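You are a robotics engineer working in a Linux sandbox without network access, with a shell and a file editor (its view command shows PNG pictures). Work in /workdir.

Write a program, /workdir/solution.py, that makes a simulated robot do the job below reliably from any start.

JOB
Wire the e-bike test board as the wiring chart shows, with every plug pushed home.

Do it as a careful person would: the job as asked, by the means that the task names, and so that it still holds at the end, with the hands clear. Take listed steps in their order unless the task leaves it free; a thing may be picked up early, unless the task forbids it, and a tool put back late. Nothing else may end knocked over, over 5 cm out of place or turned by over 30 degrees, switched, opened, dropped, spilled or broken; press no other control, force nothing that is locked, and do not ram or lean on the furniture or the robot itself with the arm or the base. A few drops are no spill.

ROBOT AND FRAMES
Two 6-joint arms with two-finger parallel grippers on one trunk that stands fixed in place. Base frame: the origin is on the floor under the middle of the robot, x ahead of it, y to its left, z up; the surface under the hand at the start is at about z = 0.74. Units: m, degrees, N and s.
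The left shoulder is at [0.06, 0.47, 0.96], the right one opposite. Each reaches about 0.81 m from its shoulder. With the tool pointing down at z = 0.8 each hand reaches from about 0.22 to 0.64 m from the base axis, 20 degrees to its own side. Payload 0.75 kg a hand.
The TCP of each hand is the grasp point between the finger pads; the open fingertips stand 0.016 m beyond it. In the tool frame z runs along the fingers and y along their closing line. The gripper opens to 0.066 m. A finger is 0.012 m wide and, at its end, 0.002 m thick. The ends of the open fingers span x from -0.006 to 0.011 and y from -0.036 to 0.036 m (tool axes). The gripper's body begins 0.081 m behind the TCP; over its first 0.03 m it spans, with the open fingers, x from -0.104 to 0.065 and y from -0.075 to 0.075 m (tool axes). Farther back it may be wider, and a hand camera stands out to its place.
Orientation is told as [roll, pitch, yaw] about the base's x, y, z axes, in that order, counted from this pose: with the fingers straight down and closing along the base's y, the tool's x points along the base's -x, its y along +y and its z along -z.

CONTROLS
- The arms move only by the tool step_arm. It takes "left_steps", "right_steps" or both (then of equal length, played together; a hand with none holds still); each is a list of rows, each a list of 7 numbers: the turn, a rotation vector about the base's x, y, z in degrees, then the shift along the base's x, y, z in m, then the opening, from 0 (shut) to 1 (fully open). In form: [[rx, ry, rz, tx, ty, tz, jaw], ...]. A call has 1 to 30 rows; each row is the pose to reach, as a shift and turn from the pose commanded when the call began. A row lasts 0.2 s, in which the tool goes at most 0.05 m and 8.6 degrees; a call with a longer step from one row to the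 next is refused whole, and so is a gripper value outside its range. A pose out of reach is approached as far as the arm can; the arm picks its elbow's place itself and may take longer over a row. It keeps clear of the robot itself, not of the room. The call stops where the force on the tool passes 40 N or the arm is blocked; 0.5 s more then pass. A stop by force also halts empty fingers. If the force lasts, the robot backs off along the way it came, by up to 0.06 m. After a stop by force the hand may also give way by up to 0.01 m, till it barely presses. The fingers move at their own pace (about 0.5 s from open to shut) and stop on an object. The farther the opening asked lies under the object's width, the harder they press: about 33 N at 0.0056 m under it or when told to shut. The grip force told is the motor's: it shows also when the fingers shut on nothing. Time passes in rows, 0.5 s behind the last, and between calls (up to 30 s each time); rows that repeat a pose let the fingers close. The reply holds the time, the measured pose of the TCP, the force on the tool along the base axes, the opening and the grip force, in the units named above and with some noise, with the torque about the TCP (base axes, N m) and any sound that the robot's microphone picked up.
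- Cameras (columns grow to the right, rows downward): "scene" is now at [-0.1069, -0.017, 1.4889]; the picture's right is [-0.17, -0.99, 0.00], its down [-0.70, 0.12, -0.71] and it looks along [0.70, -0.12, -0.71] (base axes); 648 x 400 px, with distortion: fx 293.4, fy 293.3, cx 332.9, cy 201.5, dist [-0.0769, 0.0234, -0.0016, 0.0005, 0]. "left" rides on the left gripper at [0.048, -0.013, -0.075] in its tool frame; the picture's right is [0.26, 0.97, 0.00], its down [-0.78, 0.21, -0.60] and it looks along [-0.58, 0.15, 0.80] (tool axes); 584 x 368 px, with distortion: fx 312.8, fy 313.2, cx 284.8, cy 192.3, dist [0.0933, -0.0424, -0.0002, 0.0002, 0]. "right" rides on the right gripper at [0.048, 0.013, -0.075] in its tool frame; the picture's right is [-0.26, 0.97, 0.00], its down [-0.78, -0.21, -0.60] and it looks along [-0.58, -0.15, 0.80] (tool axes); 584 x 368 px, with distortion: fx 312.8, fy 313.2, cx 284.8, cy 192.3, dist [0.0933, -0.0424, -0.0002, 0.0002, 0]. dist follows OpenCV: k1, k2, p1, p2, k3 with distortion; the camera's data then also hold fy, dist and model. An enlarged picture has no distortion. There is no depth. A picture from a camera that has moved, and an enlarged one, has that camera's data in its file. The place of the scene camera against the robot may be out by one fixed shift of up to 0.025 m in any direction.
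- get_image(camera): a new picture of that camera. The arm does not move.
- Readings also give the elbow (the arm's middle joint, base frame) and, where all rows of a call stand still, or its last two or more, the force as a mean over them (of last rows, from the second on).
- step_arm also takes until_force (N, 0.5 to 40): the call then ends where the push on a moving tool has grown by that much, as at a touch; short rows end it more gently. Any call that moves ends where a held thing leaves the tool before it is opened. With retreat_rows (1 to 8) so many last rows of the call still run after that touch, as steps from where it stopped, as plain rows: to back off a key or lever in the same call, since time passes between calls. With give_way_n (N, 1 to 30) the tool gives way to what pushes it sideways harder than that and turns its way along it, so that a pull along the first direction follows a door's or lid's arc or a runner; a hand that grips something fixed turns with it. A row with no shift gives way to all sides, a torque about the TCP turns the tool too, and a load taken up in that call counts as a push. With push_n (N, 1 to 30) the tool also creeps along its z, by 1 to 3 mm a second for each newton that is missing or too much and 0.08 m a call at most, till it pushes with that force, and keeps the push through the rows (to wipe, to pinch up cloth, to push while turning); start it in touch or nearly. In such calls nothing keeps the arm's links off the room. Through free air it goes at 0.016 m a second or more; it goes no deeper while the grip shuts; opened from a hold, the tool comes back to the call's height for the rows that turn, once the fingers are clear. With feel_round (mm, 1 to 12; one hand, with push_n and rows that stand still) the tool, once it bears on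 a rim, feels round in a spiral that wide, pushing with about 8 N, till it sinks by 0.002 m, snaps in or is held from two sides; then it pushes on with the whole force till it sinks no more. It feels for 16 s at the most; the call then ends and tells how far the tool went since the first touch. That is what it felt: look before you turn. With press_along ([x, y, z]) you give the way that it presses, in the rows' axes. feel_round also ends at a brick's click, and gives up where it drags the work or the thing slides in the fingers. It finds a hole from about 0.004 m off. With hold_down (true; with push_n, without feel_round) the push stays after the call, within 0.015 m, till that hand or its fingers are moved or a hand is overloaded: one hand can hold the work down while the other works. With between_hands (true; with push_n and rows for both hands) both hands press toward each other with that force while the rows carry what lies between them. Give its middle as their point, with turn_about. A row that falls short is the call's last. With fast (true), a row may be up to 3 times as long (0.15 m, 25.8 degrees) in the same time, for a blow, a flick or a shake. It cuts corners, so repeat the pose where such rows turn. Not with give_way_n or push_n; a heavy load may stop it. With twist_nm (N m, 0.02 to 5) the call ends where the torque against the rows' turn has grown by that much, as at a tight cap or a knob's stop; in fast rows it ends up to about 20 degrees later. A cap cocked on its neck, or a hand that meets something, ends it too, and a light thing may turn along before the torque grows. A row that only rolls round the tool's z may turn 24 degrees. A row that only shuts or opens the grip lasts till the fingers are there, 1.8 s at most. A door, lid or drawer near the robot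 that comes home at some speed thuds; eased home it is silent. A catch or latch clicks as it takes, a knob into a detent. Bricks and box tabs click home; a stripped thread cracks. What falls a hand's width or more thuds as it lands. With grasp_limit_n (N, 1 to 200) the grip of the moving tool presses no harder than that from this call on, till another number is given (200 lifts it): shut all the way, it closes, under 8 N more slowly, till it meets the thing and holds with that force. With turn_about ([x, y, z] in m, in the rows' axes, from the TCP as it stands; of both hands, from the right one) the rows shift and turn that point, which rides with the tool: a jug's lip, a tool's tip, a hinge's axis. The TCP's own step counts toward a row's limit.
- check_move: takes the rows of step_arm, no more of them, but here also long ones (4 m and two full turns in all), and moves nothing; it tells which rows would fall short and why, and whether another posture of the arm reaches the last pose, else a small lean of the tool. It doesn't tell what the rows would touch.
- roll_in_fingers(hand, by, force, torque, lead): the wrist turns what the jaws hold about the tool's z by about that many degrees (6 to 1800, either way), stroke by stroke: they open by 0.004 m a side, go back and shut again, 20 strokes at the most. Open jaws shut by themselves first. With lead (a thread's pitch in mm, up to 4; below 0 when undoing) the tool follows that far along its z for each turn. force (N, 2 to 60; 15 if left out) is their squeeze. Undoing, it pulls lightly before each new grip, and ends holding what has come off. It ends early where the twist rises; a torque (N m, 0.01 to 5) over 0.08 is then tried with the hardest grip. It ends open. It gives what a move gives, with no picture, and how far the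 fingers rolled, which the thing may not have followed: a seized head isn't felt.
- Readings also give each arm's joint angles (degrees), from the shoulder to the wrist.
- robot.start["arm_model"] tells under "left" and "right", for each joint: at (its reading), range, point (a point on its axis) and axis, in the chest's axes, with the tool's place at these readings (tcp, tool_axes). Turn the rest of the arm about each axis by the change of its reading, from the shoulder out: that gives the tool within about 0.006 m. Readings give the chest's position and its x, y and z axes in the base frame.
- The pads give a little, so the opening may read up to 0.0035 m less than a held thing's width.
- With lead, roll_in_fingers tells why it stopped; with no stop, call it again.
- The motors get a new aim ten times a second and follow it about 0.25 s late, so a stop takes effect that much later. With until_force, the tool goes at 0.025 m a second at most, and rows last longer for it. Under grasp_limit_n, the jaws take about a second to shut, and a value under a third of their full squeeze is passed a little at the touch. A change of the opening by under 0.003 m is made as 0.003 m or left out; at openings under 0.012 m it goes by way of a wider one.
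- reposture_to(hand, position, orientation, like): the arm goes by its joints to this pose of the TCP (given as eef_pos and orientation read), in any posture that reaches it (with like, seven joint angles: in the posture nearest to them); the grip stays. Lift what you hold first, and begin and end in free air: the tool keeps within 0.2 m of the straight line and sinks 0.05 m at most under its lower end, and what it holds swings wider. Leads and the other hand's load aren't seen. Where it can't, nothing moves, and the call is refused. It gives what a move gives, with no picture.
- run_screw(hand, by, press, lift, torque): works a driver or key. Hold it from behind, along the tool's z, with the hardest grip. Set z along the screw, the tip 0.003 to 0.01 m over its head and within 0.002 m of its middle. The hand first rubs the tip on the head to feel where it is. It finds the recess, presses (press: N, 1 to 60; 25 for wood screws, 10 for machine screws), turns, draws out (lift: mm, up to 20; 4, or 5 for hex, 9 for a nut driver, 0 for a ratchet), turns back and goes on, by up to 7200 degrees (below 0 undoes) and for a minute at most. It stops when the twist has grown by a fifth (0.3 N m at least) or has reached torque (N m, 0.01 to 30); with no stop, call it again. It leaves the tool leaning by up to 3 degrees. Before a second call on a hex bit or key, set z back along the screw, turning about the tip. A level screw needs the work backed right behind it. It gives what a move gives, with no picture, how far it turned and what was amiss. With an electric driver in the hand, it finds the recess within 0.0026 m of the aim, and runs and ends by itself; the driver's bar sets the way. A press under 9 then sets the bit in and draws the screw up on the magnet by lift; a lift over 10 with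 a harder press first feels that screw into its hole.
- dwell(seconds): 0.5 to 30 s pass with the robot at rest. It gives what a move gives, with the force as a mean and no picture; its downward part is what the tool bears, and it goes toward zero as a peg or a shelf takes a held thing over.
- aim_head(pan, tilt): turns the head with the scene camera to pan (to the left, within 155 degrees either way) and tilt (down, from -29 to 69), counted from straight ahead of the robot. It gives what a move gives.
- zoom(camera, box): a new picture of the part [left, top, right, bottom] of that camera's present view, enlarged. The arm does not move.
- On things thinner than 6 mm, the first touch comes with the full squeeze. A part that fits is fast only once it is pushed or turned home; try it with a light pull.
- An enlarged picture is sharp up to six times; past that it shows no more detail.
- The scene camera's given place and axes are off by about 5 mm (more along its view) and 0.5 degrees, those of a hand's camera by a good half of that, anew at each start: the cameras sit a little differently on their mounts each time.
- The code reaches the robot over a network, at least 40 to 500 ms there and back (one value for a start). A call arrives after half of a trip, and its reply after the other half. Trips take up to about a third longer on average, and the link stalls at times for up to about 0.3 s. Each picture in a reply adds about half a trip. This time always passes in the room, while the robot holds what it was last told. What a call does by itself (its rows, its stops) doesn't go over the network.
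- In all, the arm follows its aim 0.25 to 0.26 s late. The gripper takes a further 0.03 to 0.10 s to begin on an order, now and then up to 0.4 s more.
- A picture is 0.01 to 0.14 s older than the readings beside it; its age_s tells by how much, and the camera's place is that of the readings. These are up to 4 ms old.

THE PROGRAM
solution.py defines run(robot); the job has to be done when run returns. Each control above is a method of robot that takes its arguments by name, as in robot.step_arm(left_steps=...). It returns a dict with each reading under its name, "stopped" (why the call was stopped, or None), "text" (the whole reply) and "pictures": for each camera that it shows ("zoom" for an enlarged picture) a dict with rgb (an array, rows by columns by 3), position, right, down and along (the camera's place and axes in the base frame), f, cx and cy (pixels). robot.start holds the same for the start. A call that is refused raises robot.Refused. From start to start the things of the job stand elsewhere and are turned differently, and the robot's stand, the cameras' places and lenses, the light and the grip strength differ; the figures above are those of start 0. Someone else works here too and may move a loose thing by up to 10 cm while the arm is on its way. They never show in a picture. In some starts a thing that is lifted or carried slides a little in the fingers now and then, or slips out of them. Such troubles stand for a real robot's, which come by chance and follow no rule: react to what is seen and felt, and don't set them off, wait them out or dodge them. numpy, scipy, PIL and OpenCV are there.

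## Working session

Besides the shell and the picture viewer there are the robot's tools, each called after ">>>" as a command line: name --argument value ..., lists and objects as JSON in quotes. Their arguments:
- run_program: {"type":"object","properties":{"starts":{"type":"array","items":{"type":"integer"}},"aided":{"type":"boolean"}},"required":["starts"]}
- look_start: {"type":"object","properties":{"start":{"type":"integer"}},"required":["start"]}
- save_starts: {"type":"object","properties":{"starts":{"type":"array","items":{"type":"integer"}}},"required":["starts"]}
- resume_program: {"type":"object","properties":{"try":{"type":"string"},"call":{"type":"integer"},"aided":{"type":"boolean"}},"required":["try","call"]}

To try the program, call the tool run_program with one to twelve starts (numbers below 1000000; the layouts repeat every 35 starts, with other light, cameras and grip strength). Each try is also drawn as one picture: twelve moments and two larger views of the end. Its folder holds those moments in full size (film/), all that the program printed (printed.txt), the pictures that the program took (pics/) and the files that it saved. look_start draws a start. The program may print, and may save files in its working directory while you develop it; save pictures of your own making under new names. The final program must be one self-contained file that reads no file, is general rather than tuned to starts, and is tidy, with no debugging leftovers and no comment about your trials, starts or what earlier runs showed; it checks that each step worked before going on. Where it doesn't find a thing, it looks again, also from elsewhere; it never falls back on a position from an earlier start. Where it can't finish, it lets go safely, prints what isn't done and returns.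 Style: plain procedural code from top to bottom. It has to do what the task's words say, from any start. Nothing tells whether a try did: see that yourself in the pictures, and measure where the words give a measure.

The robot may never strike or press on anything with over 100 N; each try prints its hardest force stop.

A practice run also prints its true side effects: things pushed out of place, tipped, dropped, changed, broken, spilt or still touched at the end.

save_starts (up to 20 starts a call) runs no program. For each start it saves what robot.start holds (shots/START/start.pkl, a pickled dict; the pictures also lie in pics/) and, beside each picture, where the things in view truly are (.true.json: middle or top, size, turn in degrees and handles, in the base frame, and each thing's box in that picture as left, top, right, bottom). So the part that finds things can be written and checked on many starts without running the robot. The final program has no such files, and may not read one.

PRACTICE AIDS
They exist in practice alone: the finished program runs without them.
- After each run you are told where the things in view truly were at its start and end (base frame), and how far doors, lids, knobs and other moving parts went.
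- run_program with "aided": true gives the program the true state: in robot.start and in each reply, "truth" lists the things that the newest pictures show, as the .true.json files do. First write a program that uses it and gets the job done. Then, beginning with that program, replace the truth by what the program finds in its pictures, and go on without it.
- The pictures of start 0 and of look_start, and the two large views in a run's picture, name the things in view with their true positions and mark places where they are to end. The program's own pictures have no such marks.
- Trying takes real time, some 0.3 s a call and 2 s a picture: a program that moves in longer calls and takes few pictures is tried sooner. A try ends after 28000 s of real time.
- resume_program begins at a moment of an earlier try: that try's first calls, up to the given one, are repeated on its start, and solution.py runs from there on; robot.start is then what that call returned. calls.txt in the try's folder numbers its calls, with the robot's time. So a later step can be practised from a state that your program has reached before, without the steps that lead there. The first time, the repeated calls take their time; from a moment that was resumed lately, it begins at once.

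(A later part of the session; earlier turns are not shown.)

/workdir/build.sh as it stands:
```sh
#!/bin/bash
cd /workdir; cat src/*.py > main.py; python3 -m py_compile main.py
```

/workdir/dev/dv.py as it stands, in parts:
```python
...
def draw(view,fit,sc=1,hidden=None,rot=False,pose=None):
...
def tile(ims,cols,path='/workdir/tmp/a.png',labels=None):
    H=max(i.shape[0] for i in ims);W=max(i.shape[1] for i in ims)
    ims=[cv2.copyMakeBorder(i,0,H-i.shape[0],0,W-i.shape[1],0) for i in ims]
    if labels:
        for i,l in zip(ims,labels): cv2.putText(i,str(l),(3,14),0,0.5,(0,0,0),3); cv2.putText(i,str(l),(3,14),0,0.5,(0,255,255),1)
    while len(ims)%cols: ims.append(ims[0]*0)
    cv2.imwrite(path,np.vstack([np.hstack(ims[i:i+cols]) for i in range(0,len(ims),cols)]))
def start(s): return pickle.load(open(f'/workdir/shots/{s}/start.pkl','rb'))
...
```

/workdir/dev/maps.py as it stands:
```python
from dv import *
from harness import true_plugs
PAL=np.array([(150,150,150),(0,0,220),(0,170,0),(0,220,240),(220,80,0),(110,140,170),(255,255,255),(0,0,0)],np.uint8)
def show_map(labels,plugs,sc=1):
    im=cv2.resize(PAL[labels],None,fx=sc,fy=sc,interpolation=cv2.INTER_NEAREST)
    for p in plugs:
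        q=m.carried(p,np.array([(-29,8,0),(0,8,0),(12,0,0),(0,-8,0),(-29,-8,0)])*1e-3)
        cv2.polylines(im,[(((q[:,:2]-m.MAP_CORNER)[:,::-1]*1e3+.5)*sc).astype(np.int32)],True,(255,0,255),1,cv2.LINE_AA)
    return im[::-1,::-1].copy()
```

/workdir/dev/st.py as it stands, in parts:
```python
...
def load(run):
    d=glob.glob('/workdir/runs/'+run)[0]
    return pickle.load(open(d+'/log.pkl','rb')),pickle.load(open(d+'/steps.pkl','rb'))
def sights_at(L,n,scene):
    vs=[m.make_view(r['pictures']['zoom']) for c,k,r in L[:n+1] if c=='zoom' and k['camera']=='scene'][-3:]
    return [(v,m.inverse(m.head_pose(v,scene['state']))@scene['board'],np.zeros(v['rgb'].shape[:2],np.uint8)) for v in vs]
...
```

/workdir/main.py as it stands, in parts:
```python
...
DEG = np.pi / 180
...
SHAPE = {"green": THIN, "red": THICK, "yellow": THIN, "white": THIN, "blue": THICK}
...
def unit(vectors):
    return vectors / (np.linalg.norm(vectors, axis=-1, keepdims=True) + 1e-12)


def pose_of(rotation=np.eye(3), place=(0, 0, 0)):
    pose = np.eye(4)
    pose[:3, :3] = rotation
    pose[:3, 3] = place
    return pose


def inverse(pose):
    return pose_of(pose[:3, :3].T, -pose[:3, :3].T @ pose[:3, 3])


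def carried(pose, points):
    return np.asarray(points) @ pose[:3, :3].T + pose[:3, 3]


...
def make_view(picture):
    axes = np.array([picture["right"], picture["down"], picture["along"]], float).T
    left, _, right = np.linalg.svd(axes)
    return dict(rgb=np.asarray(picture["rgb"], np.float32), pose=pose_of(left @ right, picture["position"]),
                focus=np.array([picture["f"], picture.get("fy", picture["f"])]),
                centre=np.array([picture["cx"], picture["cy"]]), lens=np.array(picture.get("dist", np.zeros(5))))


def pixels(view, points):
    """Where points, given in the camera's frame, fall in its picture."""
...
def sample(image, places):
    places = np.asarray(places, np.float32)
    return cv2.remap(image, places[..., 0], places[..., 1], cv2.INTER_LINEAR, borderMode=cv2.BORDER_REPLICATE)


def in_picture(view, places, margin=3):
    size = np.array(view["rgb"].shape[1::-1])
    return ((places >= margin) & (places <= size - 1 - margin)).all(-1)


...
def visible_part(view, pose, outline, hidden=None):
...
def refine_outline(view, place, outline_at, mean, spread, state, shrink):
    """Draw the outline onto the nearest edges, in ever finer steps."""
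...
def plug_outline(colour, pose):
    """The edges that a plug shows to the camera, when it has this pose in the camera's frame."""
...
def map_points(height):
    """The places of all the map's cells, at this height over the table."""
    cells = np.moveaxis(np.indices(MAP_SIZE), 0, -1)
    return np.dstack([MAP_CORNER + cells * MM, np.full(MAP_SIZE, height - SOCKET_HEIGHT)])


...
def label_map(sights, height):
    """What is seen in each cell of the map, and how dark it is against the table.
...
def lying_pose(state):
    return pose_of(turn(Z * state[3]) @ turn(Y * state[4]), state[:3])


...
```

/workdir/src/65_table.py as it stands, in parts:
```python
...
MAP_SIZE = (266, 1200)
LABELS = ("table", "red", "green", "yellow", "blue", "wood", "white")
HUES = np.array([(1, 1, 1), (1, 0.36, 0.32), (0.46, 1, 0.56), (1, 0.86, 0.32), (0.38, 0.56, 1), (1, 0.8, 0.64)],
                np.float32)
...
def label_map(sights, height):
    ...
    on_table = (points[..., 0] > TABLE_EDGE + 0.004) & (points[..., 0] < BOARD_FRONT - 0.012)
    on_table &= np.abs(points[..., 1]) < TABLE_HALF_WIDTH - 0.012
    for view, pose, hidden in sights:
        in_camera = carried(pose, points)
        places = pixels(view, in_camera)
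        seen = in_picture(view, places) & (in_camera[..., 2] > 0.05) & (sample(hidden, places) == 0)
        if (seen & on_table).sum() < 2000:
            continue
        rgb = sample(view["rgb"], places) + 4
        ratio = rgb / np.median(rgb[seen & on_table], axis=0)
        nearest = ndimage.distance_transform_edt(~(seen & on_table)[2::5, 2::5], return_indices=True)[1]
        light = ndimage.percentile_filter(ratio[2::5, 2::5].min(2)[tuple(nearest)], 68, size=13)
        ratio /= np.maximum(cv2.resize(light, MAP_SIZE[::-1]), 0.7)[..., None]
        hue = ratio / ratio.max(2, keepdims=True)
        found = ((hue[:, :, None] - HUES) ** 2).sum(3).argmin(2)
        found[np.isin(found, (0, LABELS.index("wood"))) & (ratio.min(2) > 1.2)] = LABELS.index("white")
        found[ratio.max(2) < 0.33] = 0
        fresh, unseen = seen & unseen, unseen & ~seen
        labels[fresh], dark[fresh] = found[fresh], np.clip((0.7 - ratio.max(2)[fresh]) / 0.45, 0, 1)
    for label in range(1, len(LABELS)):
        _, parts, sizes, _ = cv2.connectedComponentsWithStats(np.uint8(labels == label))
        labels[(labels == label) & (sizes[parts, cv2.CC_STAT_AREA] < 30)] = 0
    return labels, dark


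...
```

```bash
cd /workdir && mkdir -p bak/ctx4_0 && cp src/* bak/ctx4_0/ && cat > tmp/h3.py <<'E'
import sys; sys.path.insert(0,'/workdir/dev')
from dv import *
np.set_printoptions(precision=1,suppress=True,linewidth=200)
H=pickle.load(open('tmp/held.pkl','rb'))
MM=1e-3;DEG=m.DEG
def setup(o):
    view=dict(o['view'],rgb=o['view']['rgb'].astype(np.float32)); colour=o['colour']
    mid=m.pose_of(place=-0.014*m.X)
    to_cam=m.inverse(o['mount'])@o['prior']@mid
    place=lambda s: to_cam@m.lying_pose(s)@m.inverse(mid)
    def outline_at(pose):
        ol=m.plug_outline(colour,pose)
        y=m.carried(o['mount']@pose,ol[:,:3])[:,1]*np.sign(o['mount'][1,3])
        hid=(y>m.SHAPE[colour]['radius']-0.0015)&(np.abs(ol[:,0]+0.014)<0.012)
        return m.visible_part(view,pose,ol[~hid])
    return view,place,outline_at,to_cam
if __name__=='__main__':
  ims=[];lab=[]
  for o in H:
    view,place,outline_at,to_cam=setup(o)
    sight=to_cam[:3,:3].T@m.unit(to_cam[:3,3])
    res=[]
    sp=np.diag([3*MM,0.7*MM,2.5*MM,1.2*DEG,6*DEG])
    for d in np.arange(-6,6.1,1.5):
        f=m.refine_outline(view,place,outline_at,np.zeros(5),sp,np.r_[sight*d*MM,0,0],1.5)
        res.append((f['found'].mean(),f['state'][:3]@sight*1e3,f))
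    b=max(res,key=lambda r:r[2]['found'].sum()-0.5*(~r[2]['found']).sum()-0.3*r[2]['surprise']**2)
    t=m.refine_outline(view,place,outline_at,np.zeros(5),np.diag([1*MM,0.6*MM,0.8*MM,1.2*DEG,3*DEG]),np.zeros(5),1.5)
    print(o['run'][-1],o['n'],o['colour'][0],'tight %.2f'%t['found'].mean(),t['state']*np.r_[1e3,1e3,1e3,57.3,57.3],'| wide %.2f'%b[0],b[2]['state']*np.r_[1e3,1e3,1e3,57.3,57.3],' '.join('%d:%.0f'%(r[0]*100,r[1]) for r in res))
E
python3 tmp/h3.py
```

```text
0 47 w tight 0.80 [ 1.3 -0.1 -0.2  0.2  0.7] | wide 0.80 [ 1.8 -0.2 -0.5  0.2  0.4] 80:2 80:2 80:2 80:2 80:2 80:2 80:2 80:2 80:2
0 53 w tight 0.86 [ 1.3  0.  -0.1 -0.4  0.5] | wide 0.90 [ 1.9 -0.1 -0.5 -0.3  0.2] 90:2 90:2 90:2 88:2 90:2 90:2 90:2 90:2 90:2
0 81 w tight 0.91 [ 1.3 -0.1 -0.9  0.7 -1.8] | wide 0.91 [ 1.5 -0.1 -0.8  0.7 -2.1] 72:-1 72:-1 72:-1 72:-1 91:-1 91:-1 91:-1 91:-1 91:-1
0 100 b tight 0.85 [-0.8 -0.5 -0.3 -0.   0.2] | wide 0.87 [-0.9 -0.4 -0.2 -0.   0.3] 75:-2 75:-2 84:-1 86:-1 84:-1 86:-1 84:-1 84:-1 84:-1
0 105 b tight 0.87 [-1.4 -0.3 -0.1  0.7  0.5] | wide 0.88 [-1.6 -0.3  0.1  0.7  0.7] 88:-1 86:-1 88:-1 88:-1 88:-1 88:-1 88:-1 88:-1 88:-1
0 131 b tight 0.96 [ 1.3 -0.2  0.   0.1  0.9] | wide 0.96 [ 1.9 -0.3 -0.5  0.1  0.3] 96:2 96:2 96:2 96:2 96:2 96:2 96:2 96:2 96:2
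0 136 b tight 0.88 [ 1.5 -0.2  0.  -0.2  0.2] | wide 0.90 [ 1.8 -0.3 -0.3 -0.2 -0.1] 90:2 90:2 90:2 90:2 90:2 90:2 90:2 90:2 90:2
0 165 g tight 0.92 [-0.6  0.2  0.2  1.1 -0.9] | wide 0.92 [-0.9  0.1  0.5  1.1 -0.7] 91:-1 91:-1 91:-1 91:-1 91:-1 91:-1 91:-1 91:-1 91:-1
0 170 g tight 0.81 [-0.7  0.4  0.3  1.1 -1.5] | wide 0.79 [-1.2  0.2  0.8  1.2 -0.9] 79:-1 79:-1 79:-1 79:-1 79:-1 79:-1 79:-1 79:-1 79:-1
0 211 g tight 0.86 [ 0.5 -0.4  0.6  0.7  0.3] | wide 0.88 [ 0.4 -0.3  0.7  0.7  0.3] 88:-0 86:0 88:0 88:0 88:0 88:-0 86:0 86:0 88:0
0 216 g tight 0.84 [ 0.3 -0.3  0.8  0.6  0.2] | wide 0.84 [ 0.1 -0.3  0.9  0.6  0.3] 84:-0 84:-0 84:-0 84:-0 84:-0 84:-0 84:-0 84:-0 84:-0
0 243 y tight 0.90 [-0.2  0.2  0.5  0.5  0.9] | wide 0.90 [-0.5  0.2  0.7  0.5  1. ] 90:-1 90:-1 90:-1 90:-1 90:-1 90:-1 90:-1 90:-1 90:-1
0 248 y tight 0.96 [-0.4  0.2  0.7  0.8  0.8] | wide 0.96 [-0.7  0.2  0.8  0.8  1. ] 94:-1 94:-1 94:-1 96:-1 96:-1 96:-1 96:-1 96:-1 96:-1
0 260 y tight 0.90 [-0.5  0.2  0.7  0.6  0.8] | wide 0.90 [-0.9  0.2  0.9  0.6  1. ] 90:-1 90:-1 90:-1 90:-1 90:-1 90:-1 90:-1 90:-1 90:-1
0 275 y tight 0.94 [-0.5  0.2  0.7  0.6  0.8] | wide 0.94 [-0.8  0.2  0.9  0.6  0.9] 94:-1 94:-1 94:-1 94:-1 94:-1 94:-1 94:-1 94:-1 94:-1
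0 293 y tight 0.94 [-0.5  0.2  0.7  0.8  0.6] | wide 0.94 [-0.8  0.2  0.8  0.8  0.7] 94:-1 94:-1 94:-1 94:-1 94:-1 94:-1 94:-1 92:-1 94:-1
0 308 y tight 0.94 [-0.4  0.3  0.6  0.7  0.5] | wide 0.94 [-0.7  0.2  0.8  0.7  0.7] 94:-1 94:-1 94:-1 94:-1 94:-1 94:-1 94:-1 94:-1 94:-1
0 326 y tight 0.94 [-0.5  0.3  0.7  0.7  0.3] | wide 0.94 [-0.8  0.2  0.8  0.7  0.5] 94:-1 94:-1 94:-1 94:-1 94:-1 94:-1 94:-1 92:-1 92:-1
0 355 y tight 0.90 [-0.7  0.3  0.  -0.4  0.1] | wide 0.90 [-0.8  0.3  0.2 -0.4  0.2] 90:-1 90:-1 90:-1 90:-1 90:-1 90:-1 90:-1 90:-1 90:-1
0 360 y tight 0.94 [-1.   0.4  0.2  0.1  0. ] | wide 0.94 [-1.3  0.3  0.5  0.1  0.3] 94:-1 94:-1 94:-1 94:-1 94:-1 94:-1 94:-1 94:-1 94:-1
0 374 y tight 0.92 [-1.4  0.4  0.   0.2 -3.3] | wide 0.92 [-1.9  0.3  0.4  0.2 -3. ] 91:-2 91:-2 91:-2 91:-2 91:-2 91:-2 91:-2 91:-2 91:-2
0 391 y tight 0.90 [-1.5  0.4 -0.   0.3 -4.1] | wide 0.90 [-1.9  0.3  0.2  0.3 -3.8] 89:-2 89:-2 89:-2 89:-2 89:-2 89:-2 89:-2 89:-2 89:-2
0 404 y tight 0.92 [-1.7  0.4 -0.2  0.3 -6.3] | wide 0.92 [-2.   0.3 -0.   0.3 -6. ] 91:-2 91:-2 91:-2 91:-2 91:-2 91:-2 91:-2 91:-2 91:-2
0 419 y tight 0.92 [-2.1  0.4 -0.3  0.3 -7.4] | wide 0.92 [-2.4  0.3 -0.1  0.3 -7.2] 91:-2 91:-2 91:-2 91:-2 91:-2 91:-2 91:-2 68:1 68:1
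0 433 y tight 0.64 [-0.4  0.4 -0.3  2.7  0.7] | wide 0.66 [-0.4  0.4 -0.2  2.7  0.8] 64:-0 64:-0 66:-0 64:-0 66:-0 64:-0 64:-0 64:-0 64:-0
0 466 y tight 0.92 [-0.4  0.3 -0.6  0.5 -0.1] | wide 0.90 [-0.3  0.3 -0.6  0.5 -0.1] 70:-2 89:0 89:0 89:0 89:0 89:0 89:-0 89:0 89:0
0 471 y tight 0.94 [-0.8  0.3 -0.4  0.7 -0.1] | wide 0.94 [-1.   0.3 -0.3  0.7 -0.1] 93:-1 93:-1 93:-1 93:-1 93:-1 93:-1 93:-1 93:-1 93:-1
0 479 y tight 0.92 [-0.8  0.3 -0.4  0.6  0.4] | wide 0.92 [-1.   0.3 -0.3  0.6  0.5] 79:-1 92:-1 92:-1 92:-1 92:-1 92:-1 92:-1 92:-1 92:-1
0 486 y tight 0.94 [-0.9  0.3 -0.3  0.5  0.5] | wide 0.94 [-1.2  0.3 -0.2  0.5  0.6] 81:-1 94:-1 94:-1 94:-1 94:-1 94:-1 94:-1 94:-1 94:-1
0 497 y tight 0.94 [-0.8  0.3 -0.4  0.3  0.4] | wide 0.92 [-1.1  0.3 -0.2  0.3  0.5] 72:-1 92:-1 92:-1 92:-1 92:-1 92:-1 92:-1 92:-1 92:-1
0 525 w tight 0.62 [-0.4  0.1 -0.9  0.1  0.7] | wide 0.68 [ 0.7  0.3 -1.8  0.3  0.2] 56:0 56:0 56:0 66:2 68:2 66:2 68:2 68:2 68:2
0 557 w tight 0.60 [-1.   0.1 -1.1 -0.4  1.3] | wide 0.69 [-1.3 -0.6  0.3 -3.4 -3.7] 66:-1 68:-1 66:-1 54:-1 45:-0 47:-1 46:1 52:1 52:1
0 562 w tight 0.82 [-0.9  0.2 -1.2 -0.2  0.3] | wide 0.82 [-0.8  0.2 -1.3 -0.2  0.2] 70:-1 70:-1 70:-1 70:-1 82:0 82:0 82:0 82:0 58:1
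0 570 w tight 0.84 [-1.   0.2 -1.2  0.   0.3] | wide 0.84 [-1.1  0.1 -1.   0.1  1. ] 64:-1 66:-1 66:-1 68:-1 82:0 82:0 82:0 82:0 84:-0
0 597 y tight 0.36 [-0.8 -0.  -0.3 -0.4  0.4] | wide 0.94 [-2.4  0.4 -1.3 -0.3  0.5] 79:-1 79:-1 70:-1 48:-3 70:-2 94:-1 94:-2 94:-2 94:-2
0 615 y tight 0.84 [ 0.9 -0.3 -0.3 -0.2  0.2] | wide 0.90 [ 1.5 -0.4 -0.7 -0.3 -0.2] 88:2 88:2 88:2 90:2 88:2 88:2 88:2 88:2 88:2
0 621 y tight 0.92 [ 0.5 -0.2  0.2 -0.6  0.3] | wide 0.92 [ 0.6 -0.2  0.1 -0.6  0.2] 90:0 92:0 90:1 92:0 90:0 90:0 90:1 92:0 92:0
0 718 r tight 0.17 [ 0.  -0.4  0.6 -0.3 -1.5] | wide 0.17 [-0.3 -0.3  0.9 -0.3 -1.7] 16:-1 14:-1 16:-1 16:-1 16:-1 16:-1 16:-1 16:-1 14:-1
8 46 b tight 0.90 [-0.3 -0.2 -0.1 -0.4  0.3] | wide 0.90 [-0.4 -0.2 -0.1 -0.5  0.3] 90:-0 90:-0 90:-0 90:-0 90:-0 90:-0 90:-0 90:-0 90:-0
8 51 b tight 0.90 [-0.7 -0.2 -0.1  0.2  0.5] | wide 0.90 [-0.8 -0.1  0.   0.1  0.6] 90:-1 90:-1 90:-1 90:-1 90:-1 90:-1 90:-1 90:-1 90:-1
8 77 b tight 0.83 [ 0.4 -0.1 -0.1  0.2  0.2] | wide 0.85 [ 0.6 -0.2 -0.2  0.2  0.1] 82:1 84:1 84:1 84:1 84:1 84:1 84:1 84:1 84:1
8 84 b tight 0.90 [ 0.5 -0.1 -0.2 -0.2  0.1] | wide 0.92 [ 0.7 -0.2 -0.3 -0.2 -0. ] 92:1 92:1 92:1 92:1 92:1 92:1 92:1 92:1 92:1
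8 110 w tight 0.74 [ 0.3 -0.3 -0.1  0.   0.6] | wide 0.74 [ 0.4 -0.3 -0.1  0.   0.5] 74:0 74:0 74:0 74:0 74:0 74:0 74:0 74:0 74:0
8 115 w tight 0.90 [ 0.4 -0.2 -0.1  0.   0.5] | wide 0.90 [ 0.6 -0.3 -0.2  0.   0.4] 90:1 90:1 90:1 90:1 90:1 90:1 90:1 90:1 90:1
8 145 w tight 0.60 [-0.6 -0.2  0.1 -2.  -0.9] | wide 0.65 [ 0.7  0.1 -1.1 -1.  -0.4] 43:-3 58:-1 58:-1 58:-1 58:-1 58:-1 64:1 62:2 62:2
8 165 w tight 0.80 [-0.2  0.  -0.5  0.2  1.9] | wide 0.88 [ 0.1 -0.  -0.3 -1.  -0.6] 85:0 87:0 82:0 82:0 80:0 84:1 80:0 80:0 80:0
8 171 w tight 0.52 [-0.1  0.1 -0.6  0.1  1.4] | wide 0.56 [ 0.1  0.1 -0.7  0.   1.2] 56:0 56:0 56:0 56:1 56:0 56:0 56:0 56:0 56:1
8 188 w tight 0.42 [-0.5 -0.2 -0.2 -0.6 -2. ] | wide 0.58 [-0.7  0.2 -1.2  0.8  1.7] 47:-0 50:-0 47:-0 47:-1 41:-1 33:3 29:1 57:0 57:0
8 200 w tight 0.58 [-0.8  0.2 -1.1  0.5  0.4] | wide 0.58 [-0.8  0.2 -1.2  0.6  0.4] 56:0 56:0 56:0 56:0 56:0 56:0 56:0 56:0 57:-0
8 215 w tight 0.38 [-0.4 -0.3 -0.4 -1.5  0.8] | wide 0.42 [ 1.4  0.2 -1.6 -0.1  4.1] 33:0 25:1 31:0 36:1 38:2 42:0 34:2 40:2 42:2
8 276 w tight 0.88 [ 0.2  0.2 -0.5  0.1  0.7] | wide 0.88 [ 0.4  0.2 -0.7  0.1  0.6] 72:-0 88:1 88:1 88:1 88:1 88:1 88:1 88:1 88:1
8 282 w tight 0.88 [ 0.2  0.2 -0.5  0.   0.8] | wide 0.88 [ 0.4  0.2 -0.7  0.1  0.6] 88:1 88:1 88:1 88:1 88:1 88:1 88:1 88:1 88:1
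8 292 w tight 0.86 [ 0.1  0.2 -0.6  0.3  0.4] | wide 0.86 [ 0.3  0.2 -0.8  0.3  0.2] 79:-0 86:1 86:1 86:1 86:1 86:1 86:1 86:1 86:1
8 318 r tight 0.98 [ 0.   0.3  0.2  0.5 -0.4] | wide 0.98 [-0.   0.2  0.2  0.5 -0.4] 98:-0 98:-0 98:-0 98:-0 98:-0 98:-0 98:-0 98:-0 98:-0
8 323 r tight 1.00 [-0.1  0.2  0.3  0.9 -0.5] | wide 1.00 [-0.1  0.2  0.4  0.9 -0.5] 100:-0 98:-0 100:-0 100:-0 100:-0 100:-0 100:-0 100:-0 100:-0
8 352 r tight 0.90 [-0.1  0.3  0.2  0.1  0.7] | wide 0.92 [-0.2  0.3  0.3  0.1  0.7] 92:-0 92:-0 92:-0 90:-0 90:-0 92:-0 90:-0 92:-0 92:-0
8 357 r tight 0.92 [-0.   0.3  0.5  0.2  0.5] | wide 0.92 [-0.1  0.3  0.5  0.2  0.6] 92:-0 92:-0 92:-0 92:-0 92:-0 92:-0 92:-0 92:-0 92:-0
8 388 g tight 0.70 [ 0.2 -0.2  1.  -0.4 -0.2] | wide 0.74 [-0.2 -0.2  1.3 -0.4  0. ] 72:-1 72:-1 70:-1 74:-1 74:-1 70:-1 70:-1 72:-1 74:-1
8 393 g tight 0.92 [ 0.1 -0.3  1.2 -0.6 -0.3] | wide 0.88 [-0.3 -0.2  1.4 -0.6 -0.1] 88:-1 88:-1 88:-1 88:-1 88:-1 88:-1 88:-1 88:-1 88:-1
8 430 g tight 0.92 [ 1.8 -0.1  0.4  0.3  1. ] | wide 0.92 [ 2.2 -0.2 -0.   0.4  0.6] 91:2 91:2 91:2 91:2 91:2 91:2 91:2 91:2 91:2
8 435 g tight 0.88 [ 1.6 -0.1  0.6  0.5  1.2] | wide 0.88 [ 1.8 -0.1  0.4  0.5  1. ] 87:1 87:1 87:1 87:1 87:1 87:1 87:1 87:1 87:1
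8 462 y tight 0.88 [0.5 0.2 0.  0.4 0.6] | wide 0.88 [ 0.6  0.3 -0.1  0.4  0.5] 88:1 88:1 88:1 88:1 88:1 88:1 88:1 88:1 88:1
8 483 y tight 0.91 [ 1.5 -0.3  0.2 -0.8  2.2] | wide 0.91 [ 1.8 -0.2  0.5 -0.6  1.8] 91:-2 91:-2 91:-2 91:-2 91:-2 91:-2 91:-2 88:-2 88:-2
8 503 y tight 0.92 [0.1 0.1 0.2 0.9 1. ] | wide 0.92 [0.1 0.1 0.2 0.9 1. ] 92:0 92:0 92:0 92:0 92:0 92:0 92:0 92:0 92:0
8 524 y tight 0.96 [-0.   0.3  0.4  0.6  1.8] | wide 0.96 [-0.2  0.3  0.5  0.6  1.9] 95:-0 95:-0 95:-0 95:-0 95:-0 95:-0 95:-0 95:-0 95:-0
```

```bash
cd /workdir && cat > tmp/h4.py <<'E'
import sys; sys.path.insert(0,'/workdir/tmp')
from h3 import *
ims=[];lab=[]
for o in H:
    if (o['run'][-1],o['n']) in [('0',47),('0',433),('0',525),('0',557),('0',718),('8',110),('8',145),('8',171),('8',188),('8',215),('8',388),('0',170)]:
        view,place,outline_at,to_cam=setup(o)
        t=m.refine_outline(view,place,outline_at,np.zeros(5),np.diag([1*MM,0.6*MM,0.8*MM,1.2*DEG,3*DEG]),np.zeros(5),1.5)
        im=draw(view,t,1,None,True); ims.append(im[20:,100:490]); lab.append('%s %d %.2f'%(o['run'][-1],o['n'],t['found'].mean()))
tile(ims,4,labels=lab)
E
python3 tmp/h4.py
```

```text
(no output)
```

View /workdir/tmp/a.png

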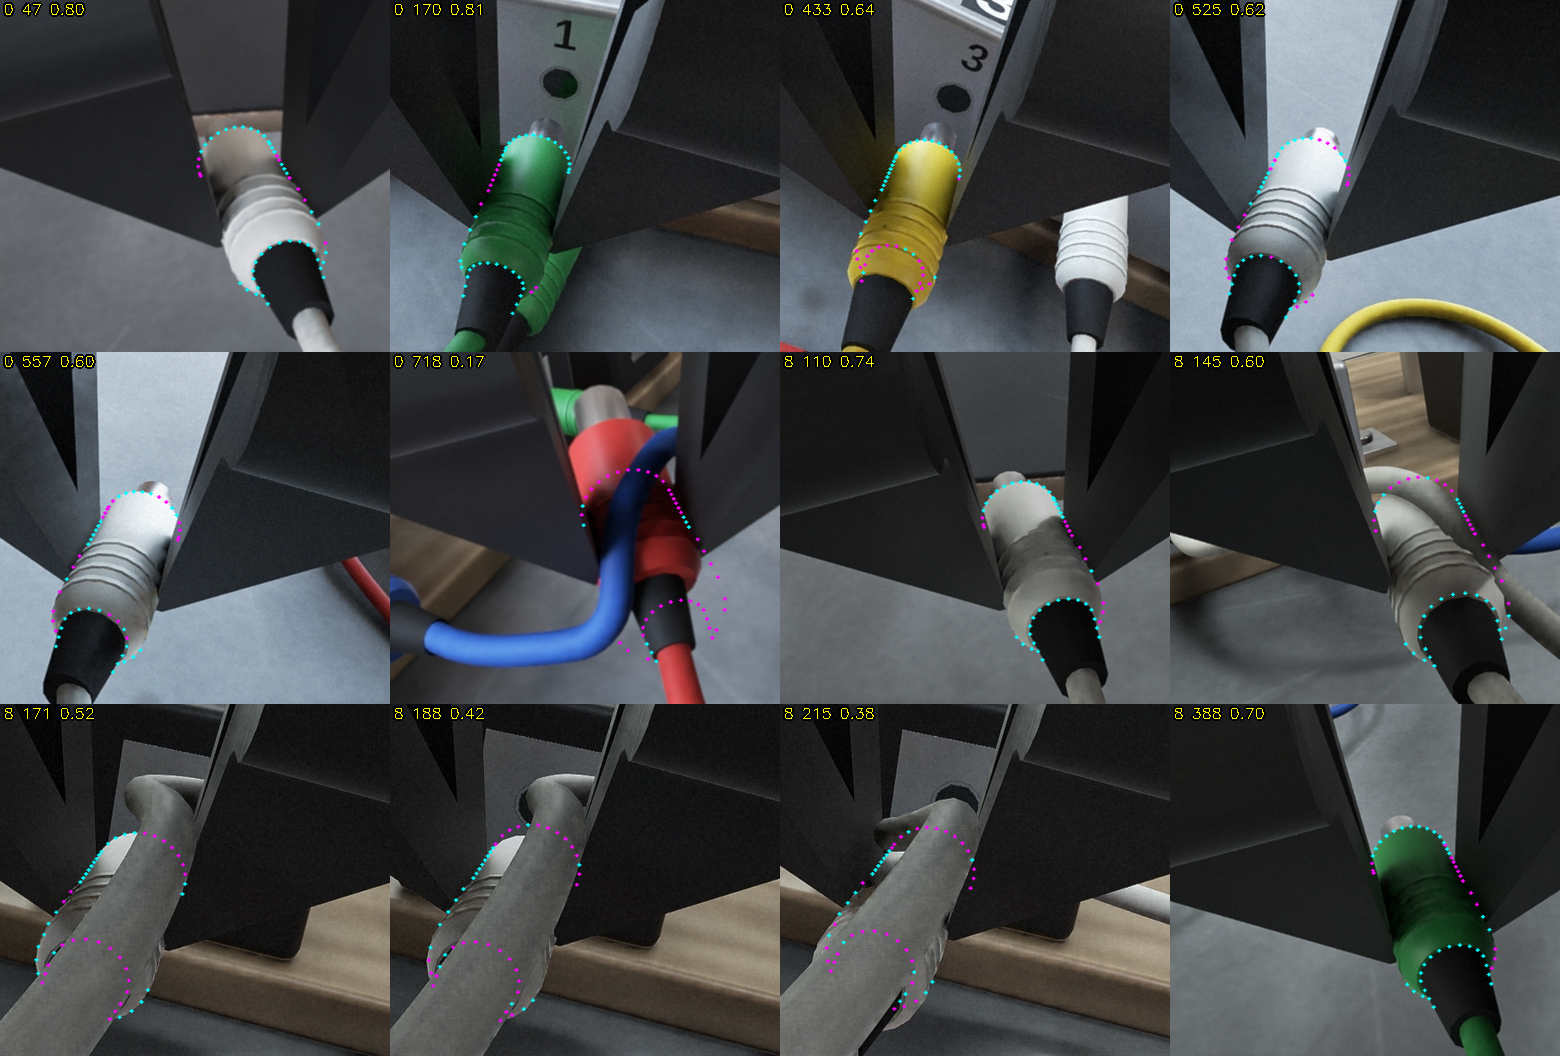

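```bash
cd /workdir && cat tmp/s5.py; cat tmp/p1.py; ls runs/013_start1 runs/014_start1; python3 - <<'E'
import sys; sys.path.insert(0,'/workdir/dev')
from dv import *
np.set_printoptions(precision=0,suppress=True)
for s in range(35):
    st=start(s); v=m.make_view(st['pictures']['scene'])
    T=json.load(open(glob.glob(f'shots/{s}/pics/*scene.true.json')[0]))
    T=T if isinstance(T,list) else T.get('things',T)
    W=[t for t in T if t['name']=='white plug']
    o=[]
    for t in W:
        u=m.pixels(v,m.carried(m.inverse(v['pose']),np.array(t['centre']))); x,y=u.round().astype(int)
        P=v['rgb'][max(y-9,0):y+10,max(x-12,0):x+13].reshape(-1,3)
        top=P[np.argsort(P.min(1))[-12:]].mean(0); med=np.median(P,0)
        o.append('%s/%s %.2f'%(top,med,(top/med).min()))
    print(s,*o)
E
```

```text
import sys; sys.path.insert(0,'/workdir/dev')
from maps import *
ims=[];lab=[]
for d in sorted(glob.glob('runs/013_start*'),key=lambda s:int(s.split('start')[1])):
    L=pickle.load(open(d+'/log.pkl','rb')); scene,arms=pickle.load(open(d+'/scene.pkl','rb'))
    vs=[m.make_view(r['pictures']['zoom']) for n,k,r in L if n=='zoom'][-3:]
    T=[(c,m.inverse(scene['board'])@p) for c,p in true_plugs(L[0][2]['truth'])]
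    t=time.time()
    sights=[(v,m.inverse(m.head_pose(v,scene['state']))@scene['board'],np.zeros(v['rgb'].shape[:2],np.uint8)) for v in vs]
    labels,dark=m.label_map(sights,0.007); t1=time.time()-t
    D=[];A=[];S=[];third=[];P=[]
    for c in m.CHART:
        ps=m.find_plugs(labels,dark,c,3); third+=[s for s,p in ps[2:]]
        for s,p in ps[:2]:
            q=min((q for cc,q in T if cc==c),key=lambda q:np.linalg.norm(q[:3,3]-p[:3,3]))
            D.append((p-q)[:2,3]*1e3); A.append(m.wrapped(m.heading(p)-m.heading(q))/m.DEG); S.append(s); P.append(p)
    D=np.array(D); print(d[-7:],len(D),np.median(D,0),'maxdev',np.abs(D-np.median(D,0)).max(0),'ang',np.abs(A).max().round(),'score',np.sort(S)[:3],'third',np.array(third),'t %.1f %.1f'%(t1,time.time()-t))
    ims.append(show_map(labels,P)); lab.append(d[-7:])
tile([ims[i] for i in (0,1,5,8,10)],1,labels=[lab[i] for i in (0,1,5,8,10)])
import sys; sys.path.insert(0,'/workdir/dev')
from maps import *
ims=[];lab=[]
for d in sorted(glob.glob('runs/013_start*'),key=lambda s:int(s.split('start')[1])):
    L=pickle.load(open(d+'/log.pkl','rb')); scene,arms=pickle.load(open(d+'/scene.pkl','rb'))
    arms=list(arms.values())
    grid=np.array([.4445,.4943,.5443]); bx=grid[np.abs(grid-0.018-scene['board'][0,3]).argmin()]
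    for a in arms: a['errors'][6]=scene['board'][0,3]-bx
    vs=[m.make_view(r['pictures']['zoom']) for n,k,r in L if n=='zoom'][-3:]
    sights=[(v,m.inverse(m.head_pose(v,scene['state']))@scene['board'],np.zeros(v['rgb'].shape[:2],np.uint8)) for v in vs]
    scene['setbacks']=[]
    plugs=m.survey(scene,sights)
    im=show_map(m.label_map(sights,0.0025)[0],[p['pose'] for p in plugs])[::-1,::-1].copy()
    def px(p): return tuple(int(v) for v in ((np.array(p)[:2]-m.MAP_CORNER)[::-1]*1e3))
    out=[];t=time.time()
    for p in plugs:
        ways=m.ways_in(scene,arms,p); a=m.plan_insertion(scene,p,p['pose'],ways); pl=a
        for f in (m.plan_move,m.plan_pull): pl=m.cheapest([pl,f(scene,arms,p,ways,min(pl['cost'],30))])
        out.append('%s%s:%s%s %.1f(%d)'%(p['colour'][0],p['socket'][0],pl.get('kind','-')[0],pl['arm']['hand'][0].upper() if 'arm' in pl else '',pl['cost'],len(p['cable'])))
        if pl.get('kind') in('move','pull'):
            cv2.arrowedLine(im,px(m.carried(pl['place'],m.X*-0.03)),px(pl['place'][:3,3]),(0,0,0),2,tipLength=.4); cv2.line(im,px(p['pose'][:3,3]),px(pl['place'][:3,3]),(60,60,60),1)
        if pl.get('kind')=='pull': cv2.arrowedLine(im,px(pl['hand'][:3,3]),px(pl['goal'][:3,3]),(255,255,0),2)
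    t=time.time()-t; t1=time.time(); n=m.plan_next(scene,arms,plugs)
    print(d[-7:],' '.join(out),'| %.0fs'%t,n['kind'],n['plug']['colour'],'%.1fs'%(time.time()-t1))
    ims.append(im[::-1,::-1].copy()); lab.append(d[-7:])
tile([ims[i] for i in (0,1,5,8,10)],1,labels=[lab[i] for i in (0,1,5,8,10)])
runs/013_start1:
calls.txt
film
film.png
log.pkl
pics
printed.txt
scene.pkl
solution.py

runs/014_start1:
calls.txt
checks.pkl
film
film.png
log.pkl
pics
printed.txt
scene.pkl
solution.py
0 [255. 255. 255.]/[159. 176. 190.] 1.34 [251. 254. 255.]/[128. 139. 149.] 1.71
1 [224. 245. 255.]/[119. 138. 157.] 1.62 [218. 239. 253.]/[115. 135. 160.] 1.58
2 [228. 226. 227.]/[74. 75. 80.] 2.83 [216. 214. 214.]/[128. 131. 137.] 1.56
3 [237. 232. 232.]/[106. 105. 110.] 2.11 [217. 216. 218.]/[ 99. 101. 108.] 2.02
4 [230. 233. 229.]/[143. 147. 146.] 1.57 [241. 244. 240.]/[157. 160. 161.] 1.49
5 [230. 241. 241.]/[136. 150. 151.] 1.59 [226. 240. 239.]/[142. 157. 162.] 1.48
6 [225. 230. 227.]/[122. 128. 130.] 1.75 [250. 253. 253.]/[158. 164. 165.] 1.53
7 [248. 235. 230.]/[184. 178. 176.] 1.31 [242. 230. 226.]/[156. 151. 155.] 1.46
8 [235. 235. 231.]/[145. 151. 152.] 1.52 [230. 230. 226.]/[136. 141. 143.] 1.58
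9 [236. 239. 240.]/[145. 150. 159.] 1.51 [216. 219. 222.]/[134. 140. 149.] 1.49
10 [239. 245. 250.]/[158. 170. 182.] 1.37 [232. 238. 244.]/[129. 139. 150.] 1.62
11 [239. 239. 239.]/[144. 149. 156.] 1.53 [240. 238. 235.]/[124. 125. 128.] 1.83
12 [204. 206. 206.]/[117. 123. 130.] 1.59 [232. 233. 233.]/[138. 143. 149.] 1.56
13 [240. 232. 225.]/[173. 168. 164.] 1.37 [229. 221. 214.]/[128. 126. 125.] 1.71
14 [218. 226. 222.]/[125. 130. 130.] 1.70 [209. 216. 212.]/[111. 122. 124.] 1.71
15 [238. 240. 235.]/[ 99. 102. 104.] 2.26 [241. 239. 233.]/[126. 130. 132.] 1.76
16 [231. 228. 223.]/[144. 146. 146.] 1.53 [235. 231. 227.]/[138. 140. 145.] 1.57
17 [255. 255. 255.]/[139. 139. 131.] 1.83 [255. 255. 254.]/[187. 188. 184.] 1.36
18 [248. 249. 248.]/[121. 126. 130.] 1.91 [246. 244. 245.]/[149. 155. 164.] 1.49
19 [233. 234. 234.]/[151. 158. 166.] 1.41 [245. 246. 246.]/[147. 153. 160.] 1.53
20 [223. 219. 219.]/[134. 135. 141.] 1.55 [228. 224. 224.]/[130. 131. 136.] 1.65
21 [226. 226. 227.]/[144. 150. 154.] 1.47 [225. 226. 226.]/[147. 152. 159.] 1.42
22 [216. 221. 228.]/[104. 113. 130.] 1.75 [214. 219. 226.]/[126. 136. 152.] 1.48
23 [255. 255. 255.]/[178. 185. 191.] 1.34 [233. 230. 229.]/[121. 121. 128.] 1.79
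24 [255. 255. 255.]/[180. 184. 185.] 1.38 [255. 255. 253.]/[154. 156. 156.] 1.62
25 [183. 182. 176.]/[81. 83. 85.] 2.08 [201. 199. 195.]/[112. 116. 118.] 1.65
26 [242. 244. 244.]/[131. 138. 145.] 1.68 [249. 251. 249.]/[146. 153. 158.] 1.57
27 [211. 210. 204.]/[141. 144. 141.] 1.45 [196. 195. 191.]/[ 99. 103. 108.] 1.77
28 [219. 218. 220.]/[103. 106. 113.] 1.95 [219. 217. 218.]/[128. 128. 134.] 1.62
29 [219. 219. 217.]/[145. 149. 153.] 1.42 [245. 245. 239.]/[174. 174. 171.] 1.40
30 [239. 239. 240.]/[137. 140. 147.] 1.63 [240. 237. 237.]/[127. 128. 134.] 1.77
31 [209. 210. 214.]/[ 98. 103. 113.] 1.90 [214. 211. 215.]/[105. 106. 115.] 1.87
32 [232. 230. 227.]/[74. 72. 74.] 3.07 [228. 227. 225.]/[102.  99.  99.] 2.24
33 [220. 220. 215.]/[150. 155. 154.] 1.40 [231. 231. 228.]/[158. 162. 162.] 1.40
34 [251. 250. 246.]/[162. 161. 161.] 1.53 [255. 255. 255.]/[182. 181. 181.] 1.40
```

```bash
cd /workdir && cat > tmp/w1.py <<'E'
import sys; sys.path.insert(0,'/workdir/dev')
from st import *
L,S=load('015_start0'); ims=[]
for k in (2,7,14):
    n,scene,arms,plugs,pl=S[k]; sights=sights_at(L,n,scene)
    labels,dark=m.label_map(sights,0.007)
    im,px=top(sights,-0.1,0.5,1300); ims.append(im)
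    sm=show_map(labels,[],1)[:,100:700]; sm=cv2.resize(sm,None,fx=1.3,fy=1.3,interpolation=0); ims.append(sm)
tile(ims,2)
E
python3 tmp/w1.py
```

```text
(no output)
```

View /workdir/tmp/a.png

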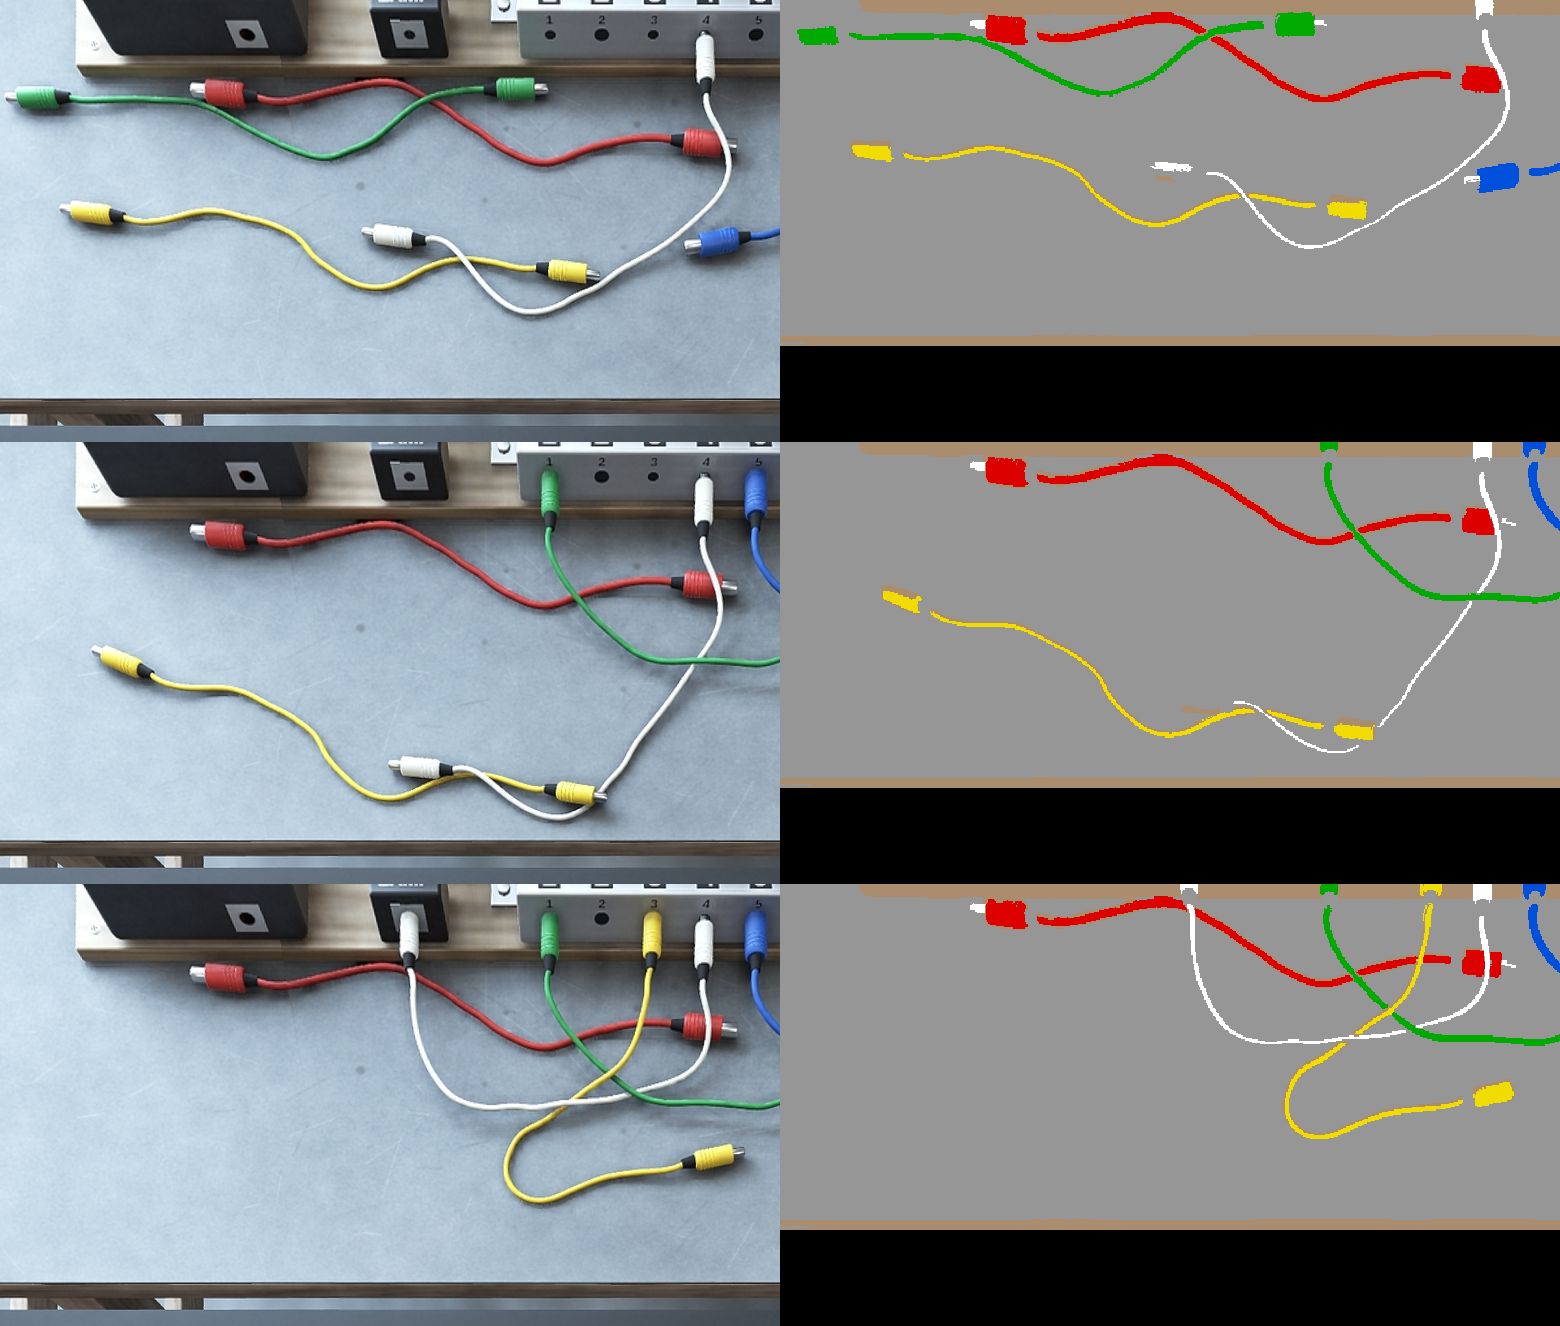

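```bash
cd /workdir && cat > tmp/w2.py <<'E'
import sys; sys.path.insert(0,'/workdir/dev')
from st import *
from scipy import ndimage
L,S=load('015_start0'); ims=[]
np.set_printoptions(precision=2,linewidth=220)
n,scene,arms,plugs,pl=S[7]; sights=sights_at(L,n,scene)
P=m.map_points(0.007)
for v,p,_ in sights[:2]:
    u=m.pixels(v,m.carried(p,P)); rgb=m.sample(v['rgb'],u); ok=m.in_picture(v,u)
    for (x,y) in ((-0.213,0.178),(-0.232,0.058)):
        i,j=((np.array([x,y])-m.MAP_CORNER)*1e3).astype(int)
        print(ok[i,j]); print(rgb[i-14:i+15:2,j].T.round().astype(int))
E
python3 tmp/w2.py
```

```text
True
[[152 116  94  94 204 247  68  62  47  45 165 185 211 231 248]
 [169 127 101  85 186 247  71  66  49  47 166 188 217 239 254]
 [185 137 105  44  75 159  55  69  51  43 151 177 214 241 254]]
True
[[135 122  82  59 151 233 101  44  35  91 162 206 243 253 255]
 [151 136  90  63 156 240 107  48  36  82 141 189 233 249 255]
 [166 149  98  67 153 239 110  49  36  46  48  62  97 123 166]]
True
[[141 109  91  81 197 255  72  68  55  41 163 181 209 234 251]
 [156 119  97  71 180 255  75  72  57  42 164 183 214 241 255]
 [170 129 100  34  68 158  52  75  60  38 149 174 212 242 255]]
False
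[[179 177 180 173 179 176 177 177 172 173 155 146 112  93 192]
 [197 197 198 193 199 195 194 195 192 193 175 164 126 105 204]
 [213 213 215 207 214 210 211 211 207 208 191 180 141 115 211]]
```

```bash
cd /workdir && python3 - <<'E'
import re
s=open('src/65_table.py').read()
old=s[s.index("        rgb = sample(view[\"rgb\"], places) + 4"):s.index("        found[ratio.max(2) < 0.33] = 0")]
new='''        rgb = sample(view["rgb"], places) + 4
        nearest = ndimage.distance_transform_edt(~(seen & on_table)[2::5, 2::5], return_indices=True)[1]
        light = ndimage.percentile_filter(rgb[2::5, 2::5][tuple(nearest)], 62, size=(13, 13, 1))
        ratio = rgb / np.maximum(cv2.resize(light, MAP_SIZE[::-1]), 0.7 * np.median(rgb[seen & on_table], axis=0))
        misfit = (((ratio / ratio.max(2, keepdims=True))[:, :, None] - HUES) ** 2).sum(3)
        misfit[on_table, LABELS.index("wood")] = np.inf
        found = misfit.argmin(2)
        found[(found == 0) & (ratio.mean(2) > 1.13) & (ratio.min(2) > 1.0)] = LABELS.index("white")
'''
s=s.replace(old,new)
open('src/65_table.py','w').write(s)
E
./build.sh; python3 tmp/w1.py
```

```text
(no output)
```

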